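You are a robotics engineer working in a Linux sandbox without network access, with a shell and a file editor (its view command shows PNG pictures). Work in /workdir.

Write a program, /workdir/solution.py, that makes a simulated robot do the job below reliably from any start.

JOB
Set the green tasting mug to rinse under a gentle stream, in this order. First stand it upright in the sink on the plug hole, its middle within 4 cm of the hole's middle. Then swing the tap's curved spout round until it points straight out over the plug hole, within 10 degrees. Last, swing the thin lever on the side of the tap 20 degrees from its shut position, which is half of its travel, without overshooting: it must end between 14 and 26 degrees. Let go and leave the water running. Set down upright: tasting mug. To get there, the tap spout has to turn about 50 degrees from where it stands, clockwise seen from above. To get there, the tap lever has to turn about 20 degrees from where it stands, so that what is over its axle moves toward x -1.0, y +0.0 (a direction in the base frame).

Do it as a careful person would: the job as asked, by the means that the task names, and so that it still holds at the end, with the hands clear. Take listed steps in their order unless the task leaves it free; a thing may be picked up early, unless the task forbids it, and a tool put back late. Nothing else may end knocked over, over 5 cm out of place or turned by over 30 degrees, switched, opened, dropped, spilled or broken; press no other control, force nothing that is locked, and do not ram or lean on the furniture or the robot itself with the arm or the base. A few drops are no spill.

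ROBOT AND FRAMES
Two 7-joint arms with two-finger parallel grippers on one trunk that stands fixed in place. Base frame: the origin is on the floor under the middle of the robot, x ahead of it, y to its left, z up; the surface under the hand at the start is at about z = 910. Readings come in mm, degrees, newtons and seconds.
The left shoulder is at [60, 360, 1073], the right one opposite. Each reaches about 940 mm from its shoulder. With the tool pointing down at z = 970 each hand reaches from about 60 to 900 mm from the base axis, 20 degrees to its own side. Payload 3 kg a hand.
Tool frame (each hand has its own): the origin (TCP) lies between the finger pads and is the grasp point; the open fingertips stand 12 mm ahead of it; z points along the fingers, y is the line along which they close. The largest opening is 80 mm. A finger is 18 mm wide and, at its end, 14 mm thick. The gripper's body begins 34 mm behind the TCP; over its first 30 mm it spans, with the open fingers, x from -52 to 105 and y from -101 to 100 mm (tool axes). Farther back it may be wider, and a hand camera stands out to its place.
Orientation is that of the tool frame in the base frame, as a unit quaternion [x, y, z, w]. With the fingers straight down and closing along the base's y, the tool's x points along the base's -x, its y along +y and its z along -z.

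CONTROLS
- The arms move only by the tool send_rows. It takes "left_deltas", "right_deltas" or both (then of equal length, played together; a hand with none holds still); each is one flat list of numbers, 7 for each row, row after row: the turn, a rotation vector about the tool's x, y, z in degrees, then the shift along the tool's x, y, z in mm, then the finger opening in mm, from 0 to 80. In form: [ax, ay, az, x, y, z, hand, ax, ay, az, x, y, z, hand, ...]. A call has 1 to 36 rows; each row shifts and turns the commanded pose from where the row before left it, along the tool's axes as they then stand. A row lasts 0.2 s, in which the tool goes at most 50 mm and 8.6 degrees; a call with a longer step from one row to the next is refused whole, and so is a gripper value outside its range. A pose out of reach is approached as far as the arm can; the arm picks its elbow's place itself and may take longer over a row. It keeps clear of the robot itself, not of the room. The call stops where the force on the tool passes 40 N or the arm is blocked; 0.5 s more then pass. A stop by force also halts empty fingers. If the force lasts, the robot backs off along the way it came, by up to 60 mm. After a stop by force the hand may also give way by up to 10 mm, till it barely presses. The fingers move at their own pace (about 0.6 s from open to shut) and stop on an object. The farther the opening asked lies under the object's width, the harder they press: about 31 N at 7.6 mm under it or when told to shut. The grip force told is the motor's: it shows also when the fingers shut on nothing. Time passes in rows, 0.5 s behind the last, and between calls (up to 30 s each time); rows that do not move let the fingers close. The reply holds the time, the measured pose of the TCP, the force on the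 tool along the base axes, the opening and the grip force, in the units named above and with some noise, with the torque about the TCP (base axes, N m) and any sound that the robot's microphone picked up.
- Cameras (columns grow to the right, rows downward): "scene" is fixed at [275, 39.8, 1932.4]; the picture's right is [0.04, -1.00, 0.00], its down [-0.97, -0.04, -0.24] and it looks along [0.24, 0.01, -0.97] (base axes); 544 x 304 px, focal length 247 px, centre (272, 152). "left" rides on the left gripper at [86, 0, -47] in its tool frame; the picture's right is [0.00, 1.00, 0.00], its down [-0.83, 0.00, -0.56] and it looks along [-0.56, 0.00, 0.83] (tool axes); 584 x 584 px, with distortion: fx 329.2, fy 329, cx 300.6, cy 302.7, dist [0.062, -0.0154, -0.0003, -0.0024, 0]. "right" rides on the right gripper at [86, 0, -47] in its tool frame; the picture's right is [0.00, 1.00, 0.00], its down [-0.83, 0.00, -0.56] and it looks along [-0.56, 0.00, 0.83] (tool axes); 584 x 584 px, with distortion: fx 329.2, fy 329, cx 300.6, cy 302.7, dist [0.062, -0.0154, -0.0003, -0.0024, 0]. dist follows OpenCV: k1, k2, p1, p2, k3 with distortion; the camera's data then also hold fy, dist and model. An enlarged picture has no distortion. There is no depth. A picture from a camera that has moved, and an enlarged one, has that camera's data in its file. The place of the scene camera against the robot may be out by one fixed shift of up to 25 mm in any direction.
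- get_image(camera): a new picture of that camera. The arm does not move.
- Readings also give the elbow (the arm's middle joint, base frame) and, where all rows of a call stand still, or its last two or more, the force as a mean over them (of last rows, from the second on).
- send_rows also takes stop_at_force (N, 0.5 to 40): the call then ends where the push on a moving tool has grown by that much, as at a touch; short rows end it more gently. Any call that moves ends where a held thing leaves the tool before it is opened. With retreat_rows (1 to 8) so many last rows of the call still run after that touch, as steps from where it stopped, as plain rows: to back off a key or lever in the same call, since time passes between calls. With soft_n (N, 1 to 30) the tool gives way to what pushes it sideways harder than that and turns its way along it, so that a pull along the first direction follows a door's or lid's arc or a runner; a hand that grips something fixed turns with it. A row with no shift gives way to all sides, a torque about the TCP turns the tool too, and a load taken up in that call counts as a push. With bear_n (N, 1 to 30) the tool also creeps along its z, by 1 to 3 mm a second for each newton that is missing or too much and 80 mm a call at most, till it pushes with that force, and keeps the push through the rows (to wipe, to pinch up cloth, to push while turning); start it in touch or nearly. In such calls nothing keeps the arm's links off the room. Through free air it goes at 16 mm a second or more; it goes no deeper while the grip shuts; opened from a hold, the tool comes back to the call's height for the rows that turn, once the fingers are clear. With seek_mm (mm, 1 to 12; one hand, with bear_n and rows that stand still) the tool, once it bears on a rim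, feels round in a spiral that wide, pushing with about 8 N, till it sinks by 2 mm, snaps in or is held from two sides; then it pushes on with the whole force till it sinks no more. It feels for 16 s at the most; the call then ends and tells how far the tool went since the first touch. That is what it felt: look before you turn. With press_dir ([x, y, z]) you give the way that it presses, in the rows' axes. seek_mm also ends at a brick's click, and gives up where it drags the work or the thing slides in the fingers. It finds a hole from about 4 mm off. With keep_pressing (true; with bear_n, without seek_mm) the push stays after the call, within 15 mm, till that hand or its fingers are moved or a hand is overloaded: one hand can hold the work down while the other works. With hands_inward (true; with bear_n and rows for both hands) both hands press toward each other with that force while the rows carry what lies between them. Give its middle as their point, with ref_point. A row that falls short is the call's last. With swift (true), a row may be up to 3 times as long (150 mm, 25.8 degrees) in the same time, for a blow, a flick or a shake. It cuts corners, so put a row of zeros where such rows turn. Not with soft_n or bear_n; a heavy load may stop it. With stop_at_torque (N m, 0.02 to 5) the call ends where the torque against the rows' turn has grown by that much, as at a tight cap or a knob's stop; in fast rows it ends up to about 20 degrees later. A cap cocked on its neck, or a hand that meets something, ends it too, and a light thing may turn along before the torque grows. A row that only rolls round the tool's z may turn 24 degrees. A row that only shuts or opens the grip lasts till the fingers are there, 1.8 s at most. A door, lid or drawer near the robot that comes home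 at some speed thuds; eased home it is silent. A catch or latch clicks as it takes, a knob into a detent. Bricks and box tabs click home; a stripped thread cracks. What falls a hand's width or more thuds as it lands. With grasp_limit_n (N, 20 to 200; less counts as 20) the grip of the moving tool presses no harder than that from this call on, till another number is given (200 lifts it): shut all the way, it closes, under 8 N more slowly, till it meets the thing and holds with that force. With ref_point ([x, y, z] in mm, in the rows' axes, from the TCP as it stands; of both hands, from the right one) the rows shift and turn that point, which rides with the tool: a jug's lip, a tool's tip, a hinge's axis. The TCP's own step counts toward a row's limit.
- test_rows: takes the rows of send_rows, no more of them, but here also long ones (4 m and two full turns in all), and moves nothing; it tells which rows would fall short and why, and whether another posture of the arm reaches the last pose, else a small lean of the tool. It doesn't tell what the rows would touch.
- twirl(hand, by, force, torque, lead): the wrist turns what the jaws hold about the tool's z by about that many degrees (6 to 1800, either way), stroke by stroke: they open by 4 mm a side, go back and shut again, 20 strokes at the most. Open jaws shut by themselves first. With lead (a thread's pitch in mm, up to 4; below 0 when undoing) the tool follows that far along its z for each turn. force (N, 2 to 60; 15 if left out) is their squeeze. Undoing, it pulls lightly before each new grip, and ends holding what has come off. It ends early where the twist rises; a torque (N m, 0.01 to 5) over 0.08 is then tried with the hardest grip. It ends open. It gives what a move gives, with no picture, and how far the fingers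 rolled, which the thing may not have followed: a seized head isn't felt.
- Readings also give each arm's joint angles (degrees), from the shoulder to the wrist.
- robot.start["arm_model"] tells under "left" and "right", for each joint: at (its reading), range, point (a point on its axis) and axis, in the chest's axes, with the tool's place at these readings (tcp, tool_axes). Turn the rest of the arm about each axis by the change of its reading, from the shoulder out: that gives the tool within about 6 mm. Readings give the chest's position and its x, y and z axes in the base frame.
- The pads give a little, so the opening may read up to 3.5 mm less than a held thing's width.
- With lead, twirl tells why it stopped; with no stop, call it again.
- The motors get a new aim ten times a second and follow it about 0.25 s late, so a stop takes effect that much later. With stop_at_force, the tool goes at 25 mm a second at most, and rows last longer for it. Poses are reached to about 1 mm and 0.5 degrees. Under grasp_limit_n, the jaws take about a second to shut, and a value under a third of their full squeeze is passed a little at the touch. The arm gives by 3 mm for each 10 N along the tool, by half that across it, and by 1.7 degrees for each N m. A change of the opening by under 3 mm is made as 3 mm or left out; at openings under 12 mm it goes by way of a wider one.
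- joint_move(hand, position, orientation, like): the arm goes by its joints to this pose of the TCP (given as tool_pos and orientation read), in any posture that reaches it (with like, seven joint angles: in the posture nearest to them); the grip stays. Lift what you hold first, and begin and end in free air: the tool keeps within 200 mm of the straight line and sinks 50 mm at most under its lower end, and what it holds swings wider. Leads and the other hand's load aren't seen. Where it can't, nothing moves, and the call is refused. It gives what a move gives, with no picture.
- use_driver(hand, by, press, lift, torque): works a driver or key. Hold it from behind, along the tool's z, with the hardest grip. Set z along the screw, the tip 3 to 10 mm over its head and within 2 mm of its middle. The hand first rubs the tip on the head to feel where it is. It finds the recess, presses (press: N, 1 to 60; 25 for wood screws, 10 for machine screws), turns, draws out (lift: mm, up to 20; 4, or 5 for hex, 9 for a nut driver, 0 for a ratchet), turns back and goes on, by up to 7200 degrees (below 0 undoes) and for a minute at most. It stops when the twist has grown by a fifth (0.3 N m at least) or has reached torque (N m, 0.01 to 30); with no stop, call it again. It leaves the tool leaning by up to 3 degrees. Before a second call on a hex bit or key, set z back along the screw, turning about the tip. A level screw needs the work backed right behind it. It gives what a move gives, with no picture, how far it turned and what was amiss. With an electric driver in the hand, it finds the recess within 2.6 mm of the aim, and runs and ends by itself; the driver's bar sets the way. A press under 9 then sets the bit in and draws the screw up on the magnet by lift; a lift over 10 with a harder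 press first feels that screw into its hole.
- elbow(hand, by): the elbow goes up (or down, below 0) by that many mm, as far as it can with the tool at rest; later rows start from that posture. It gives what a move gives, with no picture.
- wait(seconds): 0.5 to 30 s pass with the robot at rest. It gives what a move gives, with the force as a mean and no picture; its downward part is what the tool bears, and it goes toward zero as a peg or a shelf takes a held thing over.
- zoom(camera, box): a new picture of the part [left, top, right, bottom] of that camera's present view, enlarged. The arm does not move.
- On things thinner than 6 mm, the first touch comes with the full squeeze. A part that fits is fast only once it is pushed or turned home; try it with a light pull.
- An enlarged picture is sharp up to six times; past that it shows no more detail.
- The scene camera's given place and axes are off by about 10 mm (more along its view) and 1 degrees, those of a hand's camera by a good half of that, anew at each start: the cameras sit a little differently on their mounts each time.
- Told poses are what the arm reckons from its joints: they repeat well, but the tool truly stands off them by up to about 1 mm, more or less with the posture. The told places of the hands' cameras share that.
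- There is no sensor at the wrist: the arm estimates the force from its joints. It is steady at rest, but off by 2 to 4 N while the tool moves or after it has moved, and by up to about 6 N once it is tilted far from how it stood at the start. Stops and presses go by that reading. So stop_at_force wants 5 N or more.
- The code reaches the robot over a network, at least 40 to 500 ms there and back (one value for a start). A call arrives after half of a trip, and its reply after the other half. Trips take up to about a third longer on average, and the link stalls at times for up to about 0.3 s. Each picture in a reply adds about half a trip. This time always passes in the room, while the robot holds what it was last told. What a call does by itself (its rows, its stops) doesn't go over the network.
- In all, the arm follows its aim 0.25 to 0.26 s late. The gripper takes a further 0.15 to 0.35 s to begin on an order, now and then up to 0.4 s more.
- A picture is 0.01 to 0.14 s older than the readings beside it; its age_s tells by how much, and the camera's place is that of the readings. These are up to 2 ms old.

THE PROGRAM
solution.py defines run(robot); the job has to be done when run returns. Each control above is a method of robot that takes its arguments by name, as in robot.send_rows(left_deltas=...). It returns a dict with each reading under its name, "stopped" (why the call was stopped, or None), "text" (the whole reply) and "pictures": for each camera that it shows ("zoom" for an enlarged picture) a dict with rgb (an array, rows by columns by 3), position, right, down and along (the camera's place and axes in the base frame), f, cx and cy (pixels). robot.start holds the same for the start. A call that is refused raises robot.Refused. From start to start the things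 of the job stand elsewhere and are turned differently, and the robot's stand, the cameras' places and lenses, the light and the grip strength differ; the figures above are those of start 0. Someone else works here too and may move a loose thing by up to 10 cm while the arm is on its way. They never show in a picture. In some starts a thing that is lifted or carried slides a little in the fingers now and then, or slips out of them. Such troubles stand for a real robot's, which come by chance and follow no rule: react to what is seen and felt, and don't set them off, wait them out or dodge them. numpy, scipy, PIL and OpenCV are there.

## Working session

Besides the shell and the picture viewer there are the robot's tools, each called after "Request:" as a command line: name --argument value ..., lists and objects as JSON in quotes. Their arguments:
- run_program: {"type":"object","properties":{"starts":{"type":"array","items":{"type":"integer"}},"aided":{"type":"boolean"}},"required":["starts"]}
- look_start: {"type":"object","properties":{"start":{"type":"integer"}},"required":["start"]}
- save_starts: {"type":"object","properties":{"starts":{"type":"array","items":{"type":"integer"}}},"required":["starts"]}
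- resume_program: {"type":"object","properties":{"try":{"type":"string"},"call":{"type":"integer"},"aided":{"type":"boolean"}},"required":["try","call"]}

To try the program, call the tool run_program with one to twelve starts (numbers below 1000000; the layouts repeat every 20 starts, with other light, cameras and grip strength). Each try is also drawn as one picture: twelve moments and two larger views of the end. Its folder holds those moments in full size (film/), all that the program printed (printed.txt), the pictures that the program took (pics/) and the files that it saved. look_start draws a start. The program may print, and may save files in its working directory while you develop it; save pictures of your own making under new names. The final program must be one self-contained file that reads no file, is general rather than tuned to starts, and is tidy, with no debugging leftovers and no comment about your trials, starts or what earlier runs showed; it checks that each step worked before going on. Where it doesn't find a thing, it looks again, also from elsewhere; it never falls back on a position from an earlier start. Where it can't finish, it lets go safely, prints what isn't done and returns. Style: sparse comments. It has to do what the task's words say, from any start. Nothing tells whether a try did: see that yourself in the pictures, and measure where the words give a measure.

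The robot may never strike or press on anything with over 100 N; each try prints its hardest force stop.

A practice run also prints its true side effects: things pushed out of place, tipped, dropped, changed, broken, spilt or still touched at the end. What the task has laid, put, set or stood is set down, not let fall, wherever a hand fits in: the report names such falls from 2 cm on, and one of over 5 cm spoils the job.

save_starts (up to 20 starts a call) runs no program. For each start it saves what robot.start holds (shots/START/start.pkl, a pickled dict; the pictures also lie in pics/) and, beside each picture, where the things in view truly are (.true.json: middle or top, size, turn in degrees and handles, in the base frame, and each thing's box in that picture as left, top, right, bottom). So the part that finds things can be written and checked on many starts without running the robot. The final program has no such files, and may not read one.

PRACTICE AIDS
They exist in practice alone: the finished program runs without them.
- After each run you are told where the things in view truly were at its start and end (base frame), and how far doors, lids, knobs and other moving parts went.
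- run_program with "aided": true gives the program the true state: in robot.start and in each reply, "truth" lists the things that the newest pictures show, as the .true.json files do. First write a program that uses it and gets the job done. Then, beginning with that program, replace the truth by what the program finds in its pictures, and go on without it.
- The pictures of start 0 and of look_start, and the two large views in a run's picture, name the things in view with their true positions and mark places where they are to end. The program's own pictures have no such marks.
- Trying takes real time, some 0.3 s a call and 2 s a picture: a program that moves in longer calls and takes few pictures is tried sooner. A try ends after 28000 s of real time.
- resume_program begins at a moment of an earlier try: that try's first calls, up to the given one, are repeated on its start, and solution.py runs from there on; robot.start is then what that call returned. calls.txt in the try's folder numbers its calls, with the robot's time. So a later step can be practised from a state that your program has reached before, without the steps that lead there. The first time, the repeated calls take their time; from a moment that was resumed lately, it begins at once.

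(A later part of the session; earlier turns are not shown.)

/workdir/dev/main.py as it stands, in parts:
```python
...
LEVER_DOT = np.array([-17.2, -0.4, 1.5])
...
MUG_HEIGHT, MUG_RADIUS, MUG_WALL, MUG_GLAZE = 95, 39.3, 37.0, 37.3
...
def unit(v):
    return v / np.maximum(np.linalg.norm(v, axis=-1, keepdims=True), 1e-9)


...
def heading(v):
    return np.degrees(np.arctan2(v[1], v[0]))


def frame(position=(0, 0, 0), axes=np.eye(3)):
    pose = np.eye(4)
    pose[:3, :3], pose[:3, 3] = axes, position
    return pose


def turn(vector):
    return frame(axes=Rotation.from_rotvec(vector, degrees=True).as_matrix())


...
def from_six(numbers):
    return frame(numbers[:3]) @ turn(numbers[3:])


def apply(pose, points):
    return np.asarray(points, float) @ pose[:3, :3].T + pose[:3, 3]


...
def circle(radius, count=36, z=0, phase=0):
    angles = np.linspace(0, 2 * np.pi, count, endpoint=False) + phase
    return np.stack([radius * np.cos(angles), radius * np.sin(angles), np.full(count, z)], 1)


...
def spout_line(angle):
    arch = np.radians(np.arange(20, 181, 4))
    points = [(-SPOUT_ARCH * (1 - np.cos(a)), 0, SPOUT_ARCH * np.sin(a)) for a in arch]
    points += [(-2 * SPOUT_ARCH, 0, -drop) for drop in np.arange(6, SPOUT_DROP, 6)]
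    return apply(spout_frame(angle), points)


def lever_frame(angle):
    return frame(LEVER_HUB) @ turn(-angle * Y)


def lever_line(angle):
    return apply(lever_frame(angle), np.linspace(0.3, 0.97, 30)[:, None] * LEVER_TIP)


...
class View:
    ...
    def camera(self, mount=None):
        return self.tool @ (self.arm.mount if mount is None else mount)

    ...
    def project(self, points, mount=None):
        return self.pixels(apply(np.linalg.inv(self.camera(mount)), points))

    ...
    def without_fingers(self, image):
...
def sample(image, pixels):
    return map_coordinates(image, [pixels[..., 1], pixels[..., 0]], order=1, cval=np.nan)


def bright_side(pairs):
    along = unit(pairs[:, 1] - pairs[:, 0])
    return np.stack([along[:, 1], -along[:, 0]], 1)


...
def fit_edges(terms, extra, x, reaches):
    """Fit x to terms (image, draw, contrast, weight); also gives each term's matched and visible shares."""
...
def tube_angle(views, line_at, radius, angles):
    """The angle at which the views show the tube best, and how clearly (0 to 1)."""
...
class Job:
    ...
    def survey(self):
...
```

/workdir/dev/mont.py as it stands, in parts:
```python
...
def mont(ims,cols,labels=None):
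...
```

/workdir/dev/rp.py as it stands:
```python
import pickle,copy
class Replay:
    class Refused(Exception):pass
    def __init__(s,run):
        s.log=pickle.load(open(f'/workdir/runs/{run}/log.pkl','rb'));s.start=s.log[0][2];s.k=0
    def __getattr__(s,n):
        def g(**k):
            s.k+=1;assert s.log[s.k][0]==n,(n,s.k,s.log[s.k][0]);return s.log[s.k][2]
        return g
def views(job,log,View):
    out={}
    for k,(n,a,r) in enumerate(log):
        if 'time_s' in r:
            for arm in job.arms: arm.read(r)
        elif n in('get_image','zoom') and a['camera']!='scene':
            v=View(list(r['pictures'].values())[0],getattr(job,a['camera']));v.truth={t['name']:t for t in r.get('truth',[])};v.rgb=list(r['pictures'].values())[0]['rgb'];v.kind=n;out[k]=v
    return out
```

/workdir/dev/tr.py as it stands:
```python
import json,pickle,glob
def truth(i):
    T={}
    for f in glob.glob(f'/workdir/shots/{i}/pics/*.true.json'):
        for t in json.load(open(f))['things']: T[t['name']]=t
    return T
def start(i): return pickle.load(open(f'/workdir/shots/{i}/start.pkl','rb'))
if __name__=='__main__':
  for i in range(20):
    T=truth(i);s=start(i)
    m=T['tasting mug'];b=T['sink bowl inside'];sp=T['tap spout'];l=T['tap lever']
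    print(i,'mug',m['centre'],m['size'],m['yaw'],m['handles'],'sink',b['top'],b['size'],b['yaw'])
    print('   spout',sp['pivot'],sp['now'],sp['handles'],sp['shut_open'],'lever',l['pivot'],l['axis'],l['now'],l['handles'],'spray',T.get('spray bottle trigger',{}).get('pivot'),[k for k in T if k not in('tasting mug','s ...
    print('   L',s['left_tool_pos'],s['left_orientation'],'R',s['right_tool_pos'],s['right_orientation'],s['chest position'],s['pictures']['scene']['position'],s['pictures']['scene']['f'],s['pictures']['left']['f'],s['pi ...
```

```bash
cd /workdir && ls runs/004_start0 runs/004_start0/pics runs/004_start0/film && cat runs/004_start0/printed.txt | cut -c1-230 && cat dev/t2.py && cat dev/t1.py && cat dev/mont.py
```

```text
runs/004_start0:
calls.txt
film
film.png
log.pkl
pics
printed.txt
solution.py

runs/004_start0/film:
00_0s.png
01_12s.png
02_18s.png
03_30s.png
04_36s.png
05_51s.png
06_58s.png
07_72s.png
08_79s.png
09_94s.png
10_101s.png
11_114s.png

runs/004_start0/pics:
000_left.json
000_left.png
000_right.json
000_right.png
000_scene.json
000_scene.png
002_left.json
002_left.png
005_left.json
005_left.png
009_right.json
009_right.png
011_right.json
011_right.png
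017_right.json
017_right.png
019_right.json
019_right.png
026_right.json
026_right.png
027_left.json
027_left.png
029_right.json
029_right.png
034_right.json
034_right.png
038_left.json
038_left.png
041_left.json
041_left.png
052_left.json
052_left.png
054_left.json
054_left.png
057_left.json
057_left.png
062_left.json
062_left.png
064_left.json
064_left.png
069_left.json
069_left.png
073_left.json
073_left.png
075_left.json
075_left.png
match 1.0 [626.6 249.6 741.8]
   #1 l 3.1 [496.4, 209.1, 1241.7] F [-0.6, -0.1, 2.4] op 80.1 0.1 [1, -31, 17, 129, 1, 60, 22]  
   #2 pic left [('g mug', ([362.0, -91.0, 957.0], -19.0, 0)), ('spout', 50.0), ('lever', -0.0)]
   #3 l 6.2 [576.5, 449.5, 1221.6] F [1.1, 0.7, 0.7] op 80.1 0.1 [14, -18, -28, 120, 19, 61, -66]  
   #4 pic left [('g mug', ([362.0, -91.0, 957.0], -19.0, 0)), ('spout', 50.0), ('lever', -0.0)]
match 1.0 [623.5 250.9 741.9] -0.030164154474121855 2
spout 50.0 0.44595408
   #5 l 9.3 [503.9, 520.6, 1282.3] F [1.9, -0.9, -1.2] op 80.1 0.0 [9, -18, -26, 105, -3, 89, -65]  
bottle [ 795.6 -145. ]
   #6 r 11.7 [389.0, -93.3, 1234.7] F [0.6, -0.3, -0.5] op 80.1 0.0 [32, -24, 5, 120, 2, 85, 37]  
   #7 pic right [('g mug', ([362.0, -91.0, 957.0], -19.0, 0)), ('spout', 50.0), ('lever', -0.0)]
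mug [ 344.8  -84.3 1004.9] -18.000000000000014 [ 362.8  -90.2 1004.9]
   #8 r 16.1 [312.4, -103.4, 1044.7] F [-1.0, -0.4, 1.0] op 80.1 0.1 [23, -34, 22, 154, 14, 60, 94]  
   #9 pic right [('g mug', ([362.0, -91.0, 957.0], -19.0, 0)), ('spout', 50.0), ('lever', -0.0)]
mug [ 344.1  -84.1 1004.9] -64.0 [ 352.4 -101.2 1004.9]
   #10 r 18.4 [312.5, -103.4, 1044.8] F [-1.2, -0.3, 1.1] op 31.6 0.0 [23, -34, 22, 154, 14, 60, 94]  
   #11 r 22.0 [311.9, -103.0, 984.6] F [1.4, -1.5, 1.0] op 31.6 0.0 [23, -28, 24, 159, 15, 48, 94]  
None
   #12 r 23.6 [312.3, -103.3, 985.6] F [0.7, -1.4, 2.6] op 6.0 31.0 [23, -29, 24, 159, 15, 48, 94]  
   #13 pic right [('g mug', ([361.0, -91.0, 958.0], -19.0, 1)), ('spout', 50.0), ('lever', -0.0)]
held None
   #14 r 26.2 [311.9, -102.5, 1029.6] F [0.5, 0.2, -4.1] op 5.8 31.0 [24, -32, 21, 154, 13, 58, 94]  
   #15 pic right [('g mug', ([360.0, -90.0, 1000.0], -18.0, 2)), ('spout', 50.0), ('lever', -0.0)]
held None
{'stopped': None, 'text': 'every row is in reach', 'every row is in reach': '', 'truth': [{'name': 'tasting mug', 'centre': [360.0, -90.0, 1000.0], 'size': [116.0, 78.0, 95.0], 'yaw': -18.0, 'tilt': 2, 'foot_top_z': [950.0, 1050.0
{'stopped': None, 'text': 'right hand would fall short: row 3 (row 3: the arm is stretched; short by 138.0 mm and 3.0 degrees; no clear posture reaches the last pose from here)', 'right hand would fall short': 'row 3 (row 3: the a
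   #18 r 30.4 [320.4, 163.7, 1029.4] F [-0.9, -0.4, -4.4] op 5.8 31.0 [28, 11, 37, 114, -8, 58, 112]  
   #19 r 36.0 [597.6, 224.0, 853.2] F [1.3, 0.0, -4.9] op 5.8 31.2 [38, 66, 20, 49, -20, 68, 97]  
   #20 pic right [('g mug', ([640.0, 250.0, 824.0], -1.0, 2)), ('spout', 50.0), ('lever', -0.0)]
held None
   #21 pic left [('g mug', ([639.0, 250.0, 824.0], -1.0, 2)), ('spout', 50.0), ('lever', -0.0)]
   #22 r 39.5 [598.2, 223.2, 817.4] F [-0.3, 0.0, -3.2] op 5.8 31.0 [38, 70, 20, 46, -20, 66, 96] stopped in row 13 (right hand): the force on the tool changed by as much as was asked; the commanded pose now lies on the row's line
stopped in row 13 (right hand): the force on the tool changed by as much as was asked; the commanded pose now lies on the row's line, as far along as the tool got
down [-0.3 -0.5  2.5]
   #23 pic right [('g mug', ([640.0, 249.0, 788.0], -1.0, 2)), ('spout', 50.0), ('lever', -0.0)]
held None
   #24 r 41.3 [598.1, 223.5, 817.2] F [-0.2, -0.1, 0.4] op 31.8 0.1 [38, 70, 20, 46, -20, 67, 96]  
   #25 r 43.9 [597.6, 223.9, 877.1] F [-0.3, -0.5, 0.2] op 31.8 0.1 [38, 64, 20, 48, -19, 71, 96]  
   #26 r 46.1 [567.6, 193.2, 956.7] F [0.7, 0.4, -0.7] op 80.1 0.1 [33, 46, 22, 69, -17, 68, 98]  
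   #27 pic right [('g mug', ([638.0, 248.0, 787.0], -2.0, 0)), ('spout', 50.0), ('lever', -0.0)]
mug [619.1 248.1 834.9] -1.9999999999999918 [638.1 247.4 834.9]
   #28 r 51.2 [401.2, -268.9, 1299.3] F [-0.7, 0.5, -0.3] op 80.1 0.1 [12, -34, 2, 117, 1, 96, 14]  
   #29 l 54.4 [493.9, 210.9, 1241.9] F [0.4, 0.7, -0.8] op 80.1 0.0 [5, -31, 14, 130, -2, 61, 24]  
   #30 pic left [('g mug', ([638.0, 248.0, 787.0], -2.0, 0)), ('spout', 50.0), ('lever', -0.0)]
   #31 l 57.5 [574.2, 450.7, 1221.3] F [1.9, 1.8, 0.9] op 80.1 0.0 [19, -20, -32, 121, 17, 60, -65]  
   #32 pic left [('g mug', ([638.0, 248.0, 787.0], -2.0, 0)), ('spout', 50.0), ('lever', -0.0)]
spout 49.0 0.466382
   #33 l 62.2 [686.8, 88.7, 1267.9] F [0.3, 0.6, 1.9] op 80.1 0.0 [-1, 24, 50, 75, -68, 94, 95]  
   #34 l 64.8 [716.9, 122.9, 1227.9] F [0.5, 0.5, 3.7] op 80.1 0.2 [-4, 25, 48, 79, -69, 88, 96]  
None
   #35 l 66.8 [716.7, 122.7, 1227.9] F [0.0, 0.3, 3.7] op 23.0 31.2 [-4, 25, 48, 80, -69, 88, 96]  
grip 23.0
   #36 l 72.3 [659.4, 250.4, 1227.9] F [0.6, -1.3, 1.0] op 23.0 30.6 [-12, -13, 20, 129, -14, 14, 22]  
None
   #37 l 74.3 [659.8, 250.8, 1227.5] F [0.6, 1.8, -0.1] op 79.7 0.1 [-12, -13, 21, 129, -15, 14, 23]  
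   #38 l 76.3 [605.0, 250.8, 1272.7] F [1.3, 0.6, -0.7] op 79.7 0.1 [-6, -24, 16, 133, -7, 21, 18]  
   #39 l 78.7 [493.6, 210.7, 1241.5] F [0.0, 1.7, 1.5] op 79.7 0.0 [0, -32, 18, 130, 1, 60, 21]  
   #40 pic left [('g mug', ([638.0, 248.0, 787.0], -2.0, 0)), ('spout', -0.4), ('lever', -0.0)]
   #41 l 82.0 [573.0, 451.3, 1222.1] F [2.0, -1.0, 0.2] op 79.7 0.0 [14, -19, -28, 121, 19, 61, -66]  
   #42 pic left [('g mug', ([638.0, 248.0, 787.0], -2.0, 0)), ('spout', -0.4), ('lever', -0.0)]
spout 6.0 0.30534866
   #43 l 87.8 [755.5, 134.9, 1086.7] F [-0.7, 0.5, 1.5] op 79.7 0.0 [-97, -51, 106, 102, -24, 30, 88]  
   #44 pic left [('g mug', ([638.0, 248.0, 787.0], -2.0, 0)), ('spout', -0.4), ('lever', -0.0)]
lever 2.5 0.45568824 dot 0.25 2.8624518041149556
   #45 l 90.1 [803.6, 165.3, 1067.4] F [-0.2, 0.7, 2.2] op 39.8 0.0 [-110, -51, 115, 93, -22, 32, 81]  
   #46 l 92.5 [827.5, 186.0, 1050.7] F [0.7, 0.2, 1.6] op 39.8 0.1 [-116, -54, 117, 90, -20, 30, 80]  
None
   #47 l 94.2 [827.6, 184.3, 1050.4] F [2.4, -1.5, 1.8] op 11.4 30.8 [-116, -54, 117, 90, -20, 29, 80]  
grip 11.4
   #48 pic left [('g mug', ([638.0, 248.0, 787.0], -2.0, 0)), ('spout', -0.4), ('lever', 0.6)]
   #49 l 98.6 [798.7, 184.5, 1045.7] F [9.5, -3.1, 2.0] op 11.4 31.2 [-101, -73, 99, 103, -13, 13, 101]  
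None
short [ 1.9 -1.   0.8]
   #50 pic left [('g mug', ([638.0, 248.0, 787.0], -2.0, 0)), ('spout', -0.4), ('lever', 19.8)]
   #51 l 100.8 [798.7, 184.4, 1045.7] F [3.2, 1.6, 2.0] op 40.5 0.1 [-101, -73, 99, 103, -13, 13, 101]  
   #52 l 102.6 [768.3, 167.0, 1052.9] F [0.5, 1.9, 1.0] op 40.5 0.0 [-95, -73, 97, 108, -13, 15, 101]  
   #53 l 104.6 [755.3, 134.7, 1087.5] F [-2.3, 2.1, 1.3] op 80.1 0.0 [-95, -55, 103, 103, -15, 28, 83]  
   #54 pic left [('g mug', ([638.0, 248.0, 787.0], -2.0, 0)), ('spout', -0.4), ('lever', 19.8)]
lever 17.75 0.4165688 dot 18.5 3.419927498737084
   #55 l 109.1 [494.5, 210.9, 1242.6] F [-0.3, 0.2, 1.6] op 80.1 0.0 [-4, -32, 21, 129, 4, 61, 19]  
   #56 l 110.9 [494.0, 210.5, 1242.0] F [-0.5, 1.3, 1.7] op 80.1 0.1 [-4, -32, 21, 129, 4, 61, 20]  
   #57 pic left [('g mug', ([638.0, 248.0, 787.0], -2.0, 0)), ('spout', -0.4), ('lever', 19.8)]
   #58 l 114.1 [573.4, 450.5, 1221.8] F [1.3, -0.6, 1.0] op 80.1 0.0 [9, -18, -24, 121, 21, 62, -67]  
   #59 pic left [('g mug', ([638.0, 248.0, 787.0], -2.0, 0)), ('spout', -0.4), ('lever', 19.8)]
spout 6.0 0.2960665
from main import *
from rp import *
from mont import mont
np.set_printoptions(precision=2, suppress=True, linewidth=200)
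r=Replay('004_start0');j=Job(r);j.survey();V=views(j,r.log,View);ims=[]
for k,line,rad in[(2,spout_line(50),10),(4,spout_line(50),10),(40,spout_line(-.4),10),(42,spout_line(-.4),10),(44,lever_line(0),5),(54,lever_line(19.8),5)]:
    v=V[k];line=apply(j.sink,line);line=np.stack([np.interp(np.linspace(0,len(line)-1,400),np.arange(len(line)),line[:,i]) for i in range(3)],1)
    across=unit(np.cross(np.gradient(line,axis=0),line-v.camera()[:3,3]));o=np.linspace(-3,3,241)[:,None]*rad
    uv=v.project(line[:,None]+o*across[:,None]).astype(np.float32);im=cv2.remap(v.rgb[...,::-1].copy(),uv,None,cv2.INTER_CUBIC);im[::8,[80,160]]=(0,0,255)
    g=sample(v.grey,uv);d=np.nanmean(np.minimum(abs(g[:,8:]-g[:,:-8]),.06),0)/.06
    p=np.zeros((120,241,3),np.uint8);cv2.polylines(p,[np.stack([np.arange(len(d))+4,119-d*115],1).astype(np.int32)],0,(255,255,255));p[:,[80,160]]=(0,0,255);ims.append(np.r_[im,p])
cv2.imwrite('a.png',mont(ims,6))
from main import *
from tr import *
import time
np.set_printoptions(precision=1, suppress=True, linewidth=200)
class R: pass
for i in range(20):
    r=R();r.start=start(i);T=truth(i);j=Job(r);t=time.process_time()
    try:j.survey()
    except AttributeError as e:pass
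    v=j.right.first_view;m=find_standing_mug(v,np.array([550,-200,1005.]),300)
    print(i,round(time.process_time()-t,1),j.sink[:3,3]-T['sink bowl inside']['top']-[30,0,2],round(heading(j.sink[:,0]),2),None if m is None else (apply(m,[19,0,-48])-T['tasting mug']['centre'],round(wrap(heading(m[:,0])-T['tasting mug']['yaw']))),find_bottle(v,910)-T.get('spray bottle trigger',{'pivot':[0,0]})['pivot'][:2]+[0,32])
import sys,cv2,numpy as np
def mont(ims,cols,labels=None):
    h=max(i.shape[0] for i in ims);w=max(i.shape[1] for i in ims)
    rows=(len(ims)+cols-1)//cols
    o=np.zeros((rows*h,cols*w,3),np.uint8)
    for k,i in enumerate(ims):
        i=i.copy()
        if labels: cv2.putText(i,str(labels[k]),(4,16),0,0.55,(0,255,255),2)
        o[k//cols*h:k//cols*h+i.shape[0],k%cols*w:k%cols*w+i.shape[1]]=i
    return o
if __name__=='__main__':
    out,cols,sc=sys.argv[1],int(sys.argv[2]),float(sys.argv[3])
    fs=sys.argv[4:]
    ims=[cv2.resize(cv2.imread(f),None,fx=sc,fy=sc,interpolation=cv2.INTER_AREA if sc<1 else cv2.INTER_CUBIC) for f in fs]
    cv2.imwrite(out,mont(ims,cols,[f.replace('/pics','').replace('.png','')[-24:] for f in fs]))
```

View /workdir/start0/pics/000_scene.png

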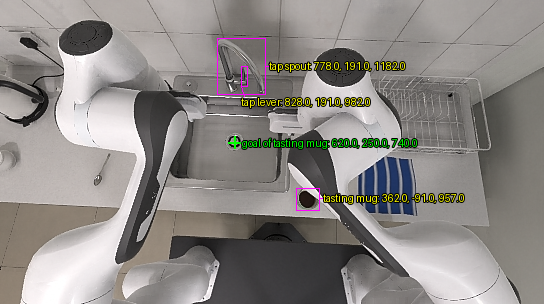

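```bash
cd /workdir && P=runs/004_start0/pics && python3 dev/mont.py dev/a.png 3 0.8 $P/009_right.png $P/011_right.png $P/017_right.png $P/019_right.png $P/026_right.png $P/027_left.png
```

```text
(no output)
```

View /workdir/dev/a.png

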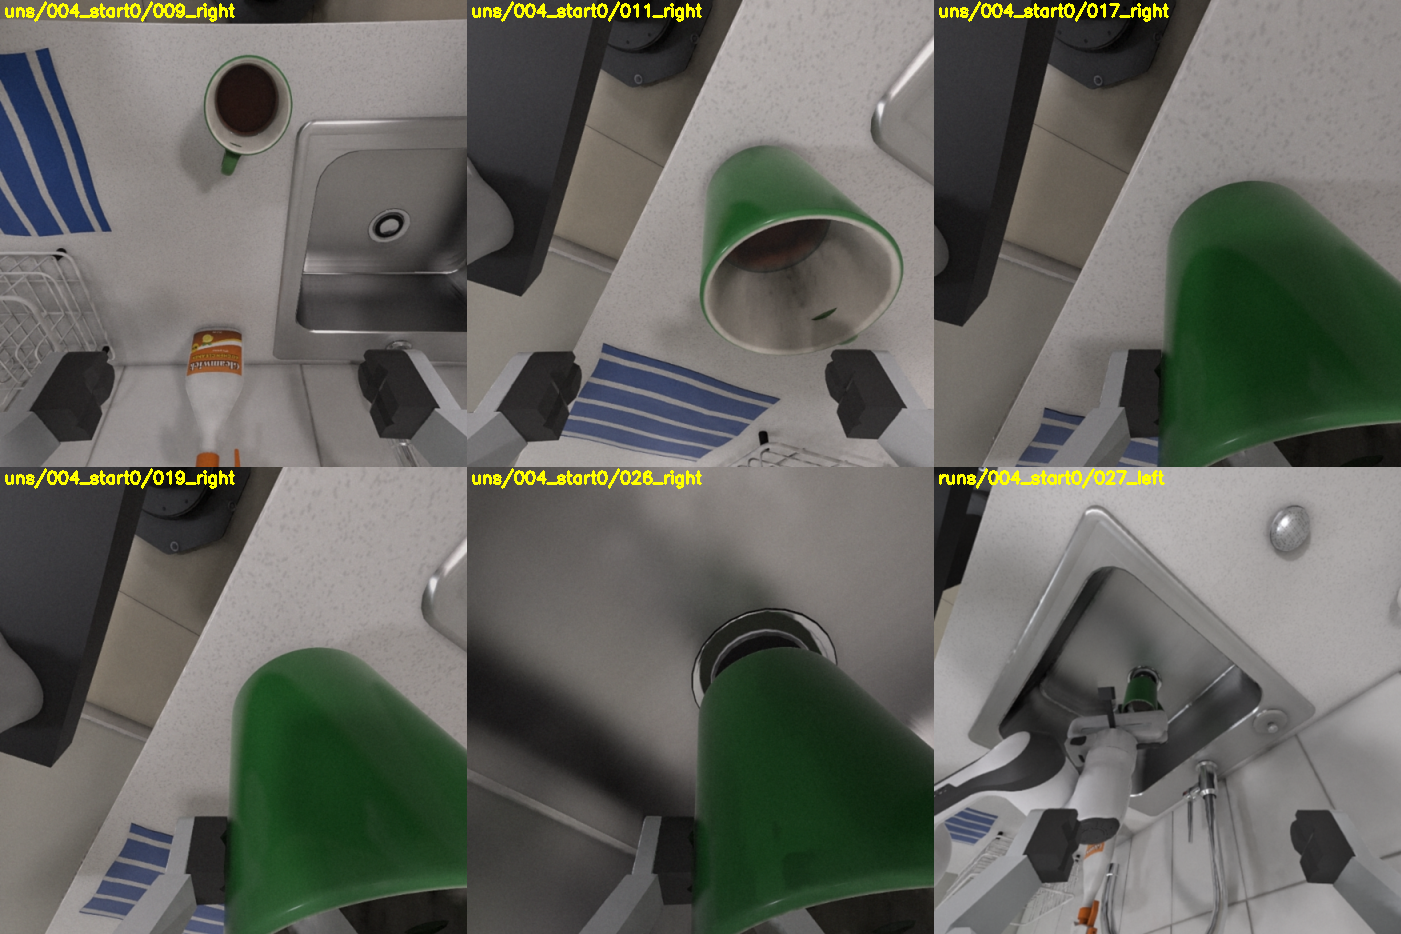

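```bash
cd /workdir/dev && cat > t3.py <<'EOF'
from main import *
import main,time
from rp import *
from mont import mont
from tr import *
np.set_printoptions(precision=1, suppress=True, linewidth=200)
r=Replay('004_start0');j=Job(r);j.survey();V=views(j,r.log,View);ims=[]
print(r.start['arm_model']['left']['range'],r.start['arm_model']['right']['range'])
def mug_outline(eye,foot=39.3,h=95):
    angles = np.radians(heading(eye)) + np.arccos(min(MUG_RADIUS / np.hypot(*eye[:2]), 0.9)) * np.linspace(-1, 1, 21)
    arc = MUG_RADIUS * np.stack([np.cos(angles), np.sin(angles), 0 * angles], 1)
    side = np.linspace(0, -h, 14)[1:-1, None] * Z
    loop = np.concatenate([arc, arc[-1] + side, arc[::-1]*foot/39.3 - h * Z, arc[0] + side[::-1]])
    return np.stack([loop[1:], loop[:-1]], 1)
for k in (9,13,15,20,23):
  for sgn in (1,):
    v=V[k];t=v.truth['tasting mug']
    guess=frame(t['centre'])@turn(t['yaw']*Z)@frame([-19,0,47.5])
    def draw(x):
        m=guess@from_six(x)
        return v.project(apply(m,mug_outline(apply(np.linalg.inv(m),v.camera()[:3,3]))[:,::sgn]))
    t0=time.process_time()
    x,sh=fit_edges([(v.without_fingers(v.green),draw,0.03,0.5)],lambda x:x/[5,5,10,5,5,.1],np.zeros(6),(60,25,8))
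    print(k,sgn,x,sh,time.process_time()-t0)
    im=v.rgb[...,::-1].copy()
    for xx,c in((np.zeros(6),(0,0,255)),(x,(0,255,255))):
        d=draw(xx)
        for p,n in zip(d[:,0],bright_side(d)): cv2.circle(im,tuple(np.round(p).astype(int)),2,c,-1);cv2.line(im,tuple(np.round(p).astype(int)),tuple(np.round(p+8*n).astype(int)),c)
    ims.append(im)
ims.append(V[57].rgb[...,::-1].copy())
cv2.imwrite('a.png',cv2.resize(mont(ims,3),None,fx=.85,fy=.85,interpolation=cv2.INTER_AREA))
EOF
python3 t3.py
```

```text
match 1.0 [626.6 249.6 741.8]
match 1.0 [623.5 250.9 741.9] -0.030164154474121855 2
spout 50.0 0.44595408
[[-164.0, 164.0], [-99.0, 99.0], [-164.0, 164.0], [6.0, 174.0], [-164.0, 164.0], [-33.0, 179.0], [-209.0, 119.0]] [[-164.0, 164.0], [-99.0, 99.0], [-164.0, 164.0], [6.0, 174.0], [-164.0, 164.0], [-33.0, 179.0], [-209.0, 119.0]]
9 1 [ 2.5  0.1  3.9 -0.4 -0.9  0. ] [(np.float64(0.8307692307692308), np.float64(1.0))] 0.04126683000000009
13 1 [ 1.4 -0.1  3.8 -1.1 -1.6 -0. ] [(np.float64(1.0), np.float64(0.5692307692307692))] 0.03994714999999971
15 1 [ 2.4  0.9  4.6 -2.2 -0.3  0. ] [(np.float64(0.972972972972973), np.float64(0.5692307692307692))] 0.05022005000000007
20 1 [ 2.8  0.4  4.3 -1.5 -0.3  0. ] [(np.float64(0.6578947368421053), np.float64(0.5846153846153846))] 0.0455368599999999
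23 1 [10.3 -3.2 -4.9  2.6  7.5 -0. ] [(np.float64(0.45), np.float64(0.6153846153846154))] 0.048408879999999765
```

View /workdir/dev/a.png

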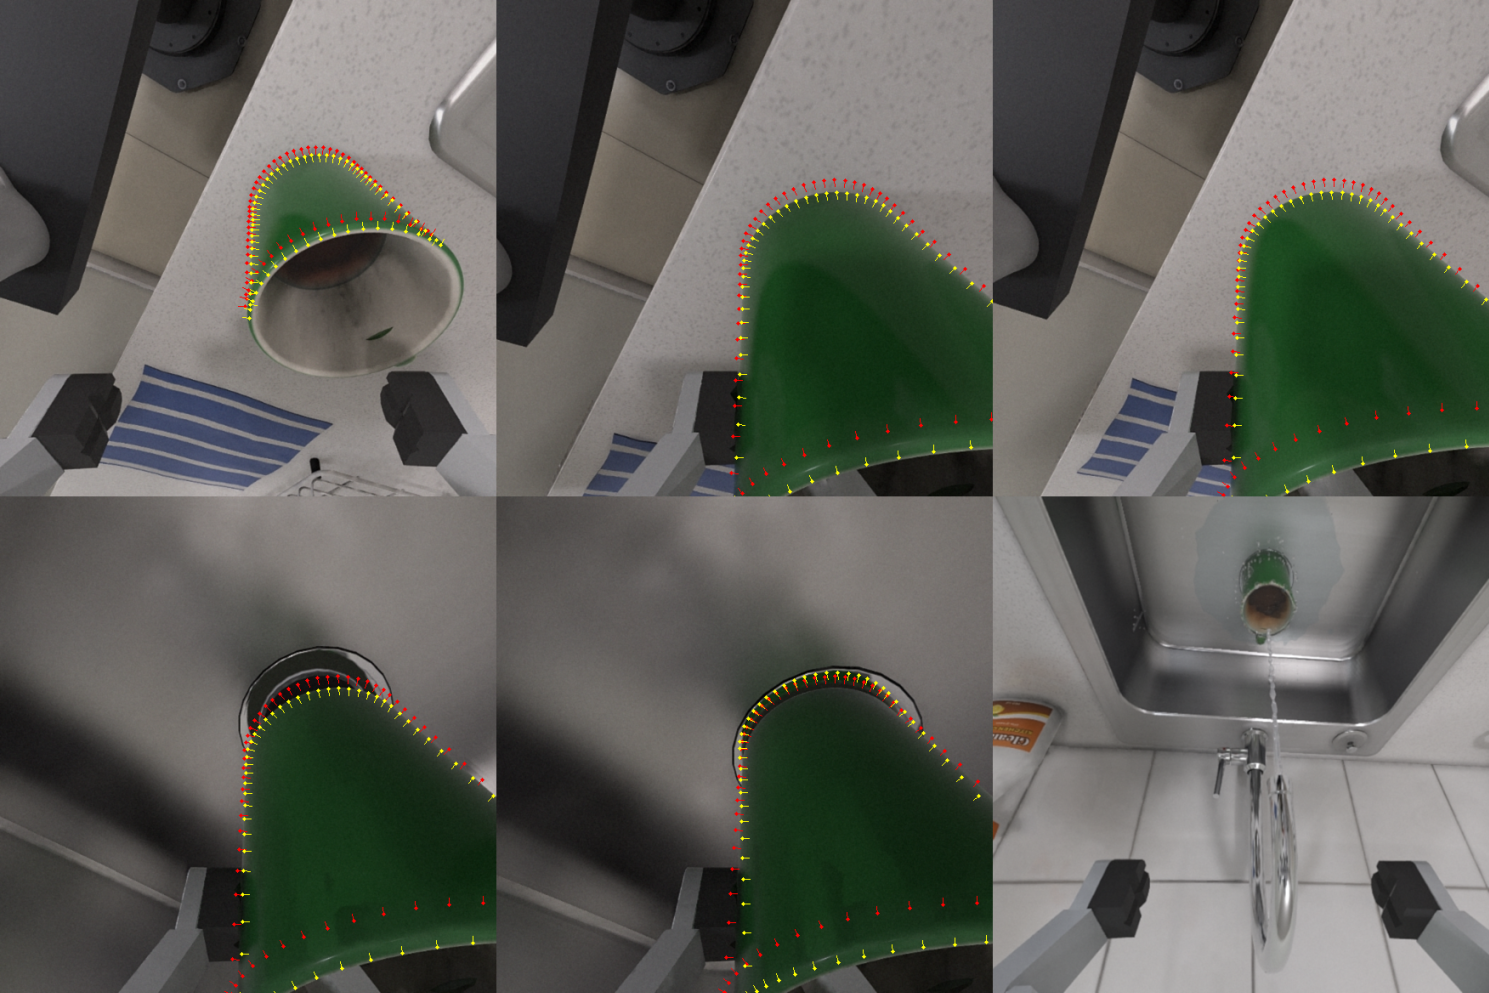

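```bash
cd /workdir/dev && cat > t4.py <<'EOF'
from main import *
import main,time
from rp import *
from mont import mont
from tr import *
np.set_printoptions(precision=2, suppress=True, linewidth=200)
r=Replay('004_start0');j=Job(r);j.survey();V=views(j,r.log,View);ims=[]
def mk(clip,mode):
  def tube_score(view, image, line, radius):
    across = unit(np.cross(np.gradient(line, axis=0), line - view.camera()[:3, 3]))
    offsets = np.linspace(-2.1, 2.1, 22)[:, None] * radius
    steps = np.minimum(abs(np.diff(sample(image, view.project(line[:, None] + offsets * across[:, None])))), clip)
    if mode==0: gain = steps[:, 5:16].mean(1) - steps[:, [0, 1, 2, 3,17,18,19,20]].mean(1)
    if mode==1: gain = steps[:, 5:16].mean(1) - steps[:, [2, 3,4,16,17,18]].mean(1)
    if mode==2: gain = np.minimum(steps[:, 5:10].mean(1),steps[:, 11:16].mean(1)) - steps[:, [1,2, 3,17,18,19]].mean(1)
    if mode==3: gain = np.minimum(steps[:, 5:9].mean(1),steps[:, 12:16].mean(1)) - .5*steps[:, [1,2, 3,17,18,19]].mean(1)
    return np.nan_to_num(gain).mean() / clip
  return tube_score
for clip in(.03,.06):
 for mode in range(4):
  main.tube_score=mk(clip,mode);o=[]
  for ks in([2],[4],[30],[32],[40],[42],[57],[59],[40,42],[57,59]):
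    o.append('%.1f(%.2f)'%tube_angle([V[k] for k in ks],lambda a:apply(j.sink,spout_line(a)),10.7,np.arange(-75,75,.5)))
  for k in(44,54,2,4,40,42,57,59):
    o.append('L%.1f(%.2f)'%tube_angle([V[k]],lambda a:apply(j.sink,lever_line(a)),5.3,np.arange(-8,48,.25)))
  print(clip,mode,*o)
for k,a,l in((2,50,0),(4,50,0),(40,-.4,0),(59,-.4,19.8),(44,-.4,0),(54,-.4,19.8)):
    v=V[k];im=v.rgb[...,::-1].copy()
    for p in v.project(apply(j.sink,np.r_[spout_line(a),lever_line(l)[::2],[apply(lever_frame(l),LEVER_DOT)]])): cv2.circle(im,tuple(np.round(p).astype(int)),1,(0,255,255),-1)
    ims.append(im)
cv2.imwrite('a.png',cv2.resize(mont(ims,3),None,fx=.9,fy=.9,interpolation=cv2.INTER_AREA))
EOF
python3 t4.py
```

```text
match 1.0 [626.62 249.6  741.78]
match 1.0 [623.54 250.86 741.85] -0.030164154474121855 2
spout 50.0 0.44595408
0.03 0 51.0(0.43) 51.0(0.52) 49.5(0.46) 52.0(0.51) 6.5(0.31) -2.0(0.47) 9.0(0.30) -1.5(0.47) 6.0(0.34) 6.0(0.33) L1.8(0.45) L5.5(0.35) L9.8(0.58) L0.0(0.51) L2.2(0.57) L0.5(0.54) L23.8(0.53) L19.2(0.46)
0.03 1 49.5(0.36) 52.5(0.40) 49.0(0.35) 53.0(0.36) 7.0(0.31) -3.0(0.34) 7.0(0.30) -4.0(0.34) 7.0(0.28) 6.5(0.27) L2.5(0.41) L3.5(0.38) L0.0(0.26) L-1.8(0.26) L-4.0(0.29) L-2.0(0.30) L43.8(0.27) L14.2(0.30)
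0.03 2 50.5(0.37) 50.5(0.48) 49.5(0.42) 52.5(0.47) 6.5(0.20) -2.0(0.38) 6.5(0.19) -1.5(0.36) -0.5(0.23) -0.5(0.23) L1.8(0.39) L18.2(0.28) L10.8(0.50) L-0.5(0.29) L10.8(0.48) L0.5(0.33) L22.0(0.42) L19.8(0.29)
0.03 3 49.5(0.42) 51.0(0.52) 49.0(0.49) 49.5(0.52) 6.0(0.38) -2.0(0.48) 5.5(0.38) -2.0(0.46) 0.0(0.39) -0.5(0.40) L2.2(0.56) L18.2(0.52) L12.8(0.76) L-0.2(0.48) L10.5(0.73) L0.5(0.51) L18.5(0.71) L20.2(0.59)
0.06 0 49.0(0.41) 51.0(0.49) 49.5(0.44) 49.0(0.49) 9.0(0.31) -2.0(0.41) 9.0(0.31) -1.5(0.42) 6.0(0.31) 6.0(0.30) L1.8(0.43) L18.2(0.35) L10.0(0.56) L0.5(0.42) L9.2(0.55) L0.8(0.49) L24.5(0.52) L19.8(0.48)
0.06 1 49.0(0.36) 52.0(0.40) 49.0(0.37) 48.0(0.39) 7.0(0.32) 0.0(0.29) 6.5(0.31) -0.5(0.29) 8.0(0.27) 6.5(0.27) L2.2(0.38) L18.2(0.38) L6.5(0.31) L6.0(0.20) L2.0(0.32) L0.2(0.24) L43.2(0.27) L14.2(0.30)
0.06 2 50.5(0.33) 50.5(0.43) 49.5(0.38) 48.5(0.43) 6.5(0.18) -2.0(0.29) 6.5(0.17) -1.5(0.29) -0.5(0.19) -0.5(0.18) L1.8(0.36) L18.5(0.26) L15.0(0.51) L1.0(0.21) L16.0(0.48) L1.0(0.27) L24.5(0.42) L20.2(0.36)
0.06 3 49.0(0.37) 52.5(0.44) 48.5(0.43) 49.5(0.45) 6.0(0.30) -2.0(0.37) 5.5(0.30) -2.0(0.36) -0.5(0.31) -0.5(0.30) L2.0(0.46) L18.8(0.43) L15.0(0.71) L3.5(0.35) L18.0(0.66) L0.8(0.40) L41.0(0.61) L20.2(0.60)
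```

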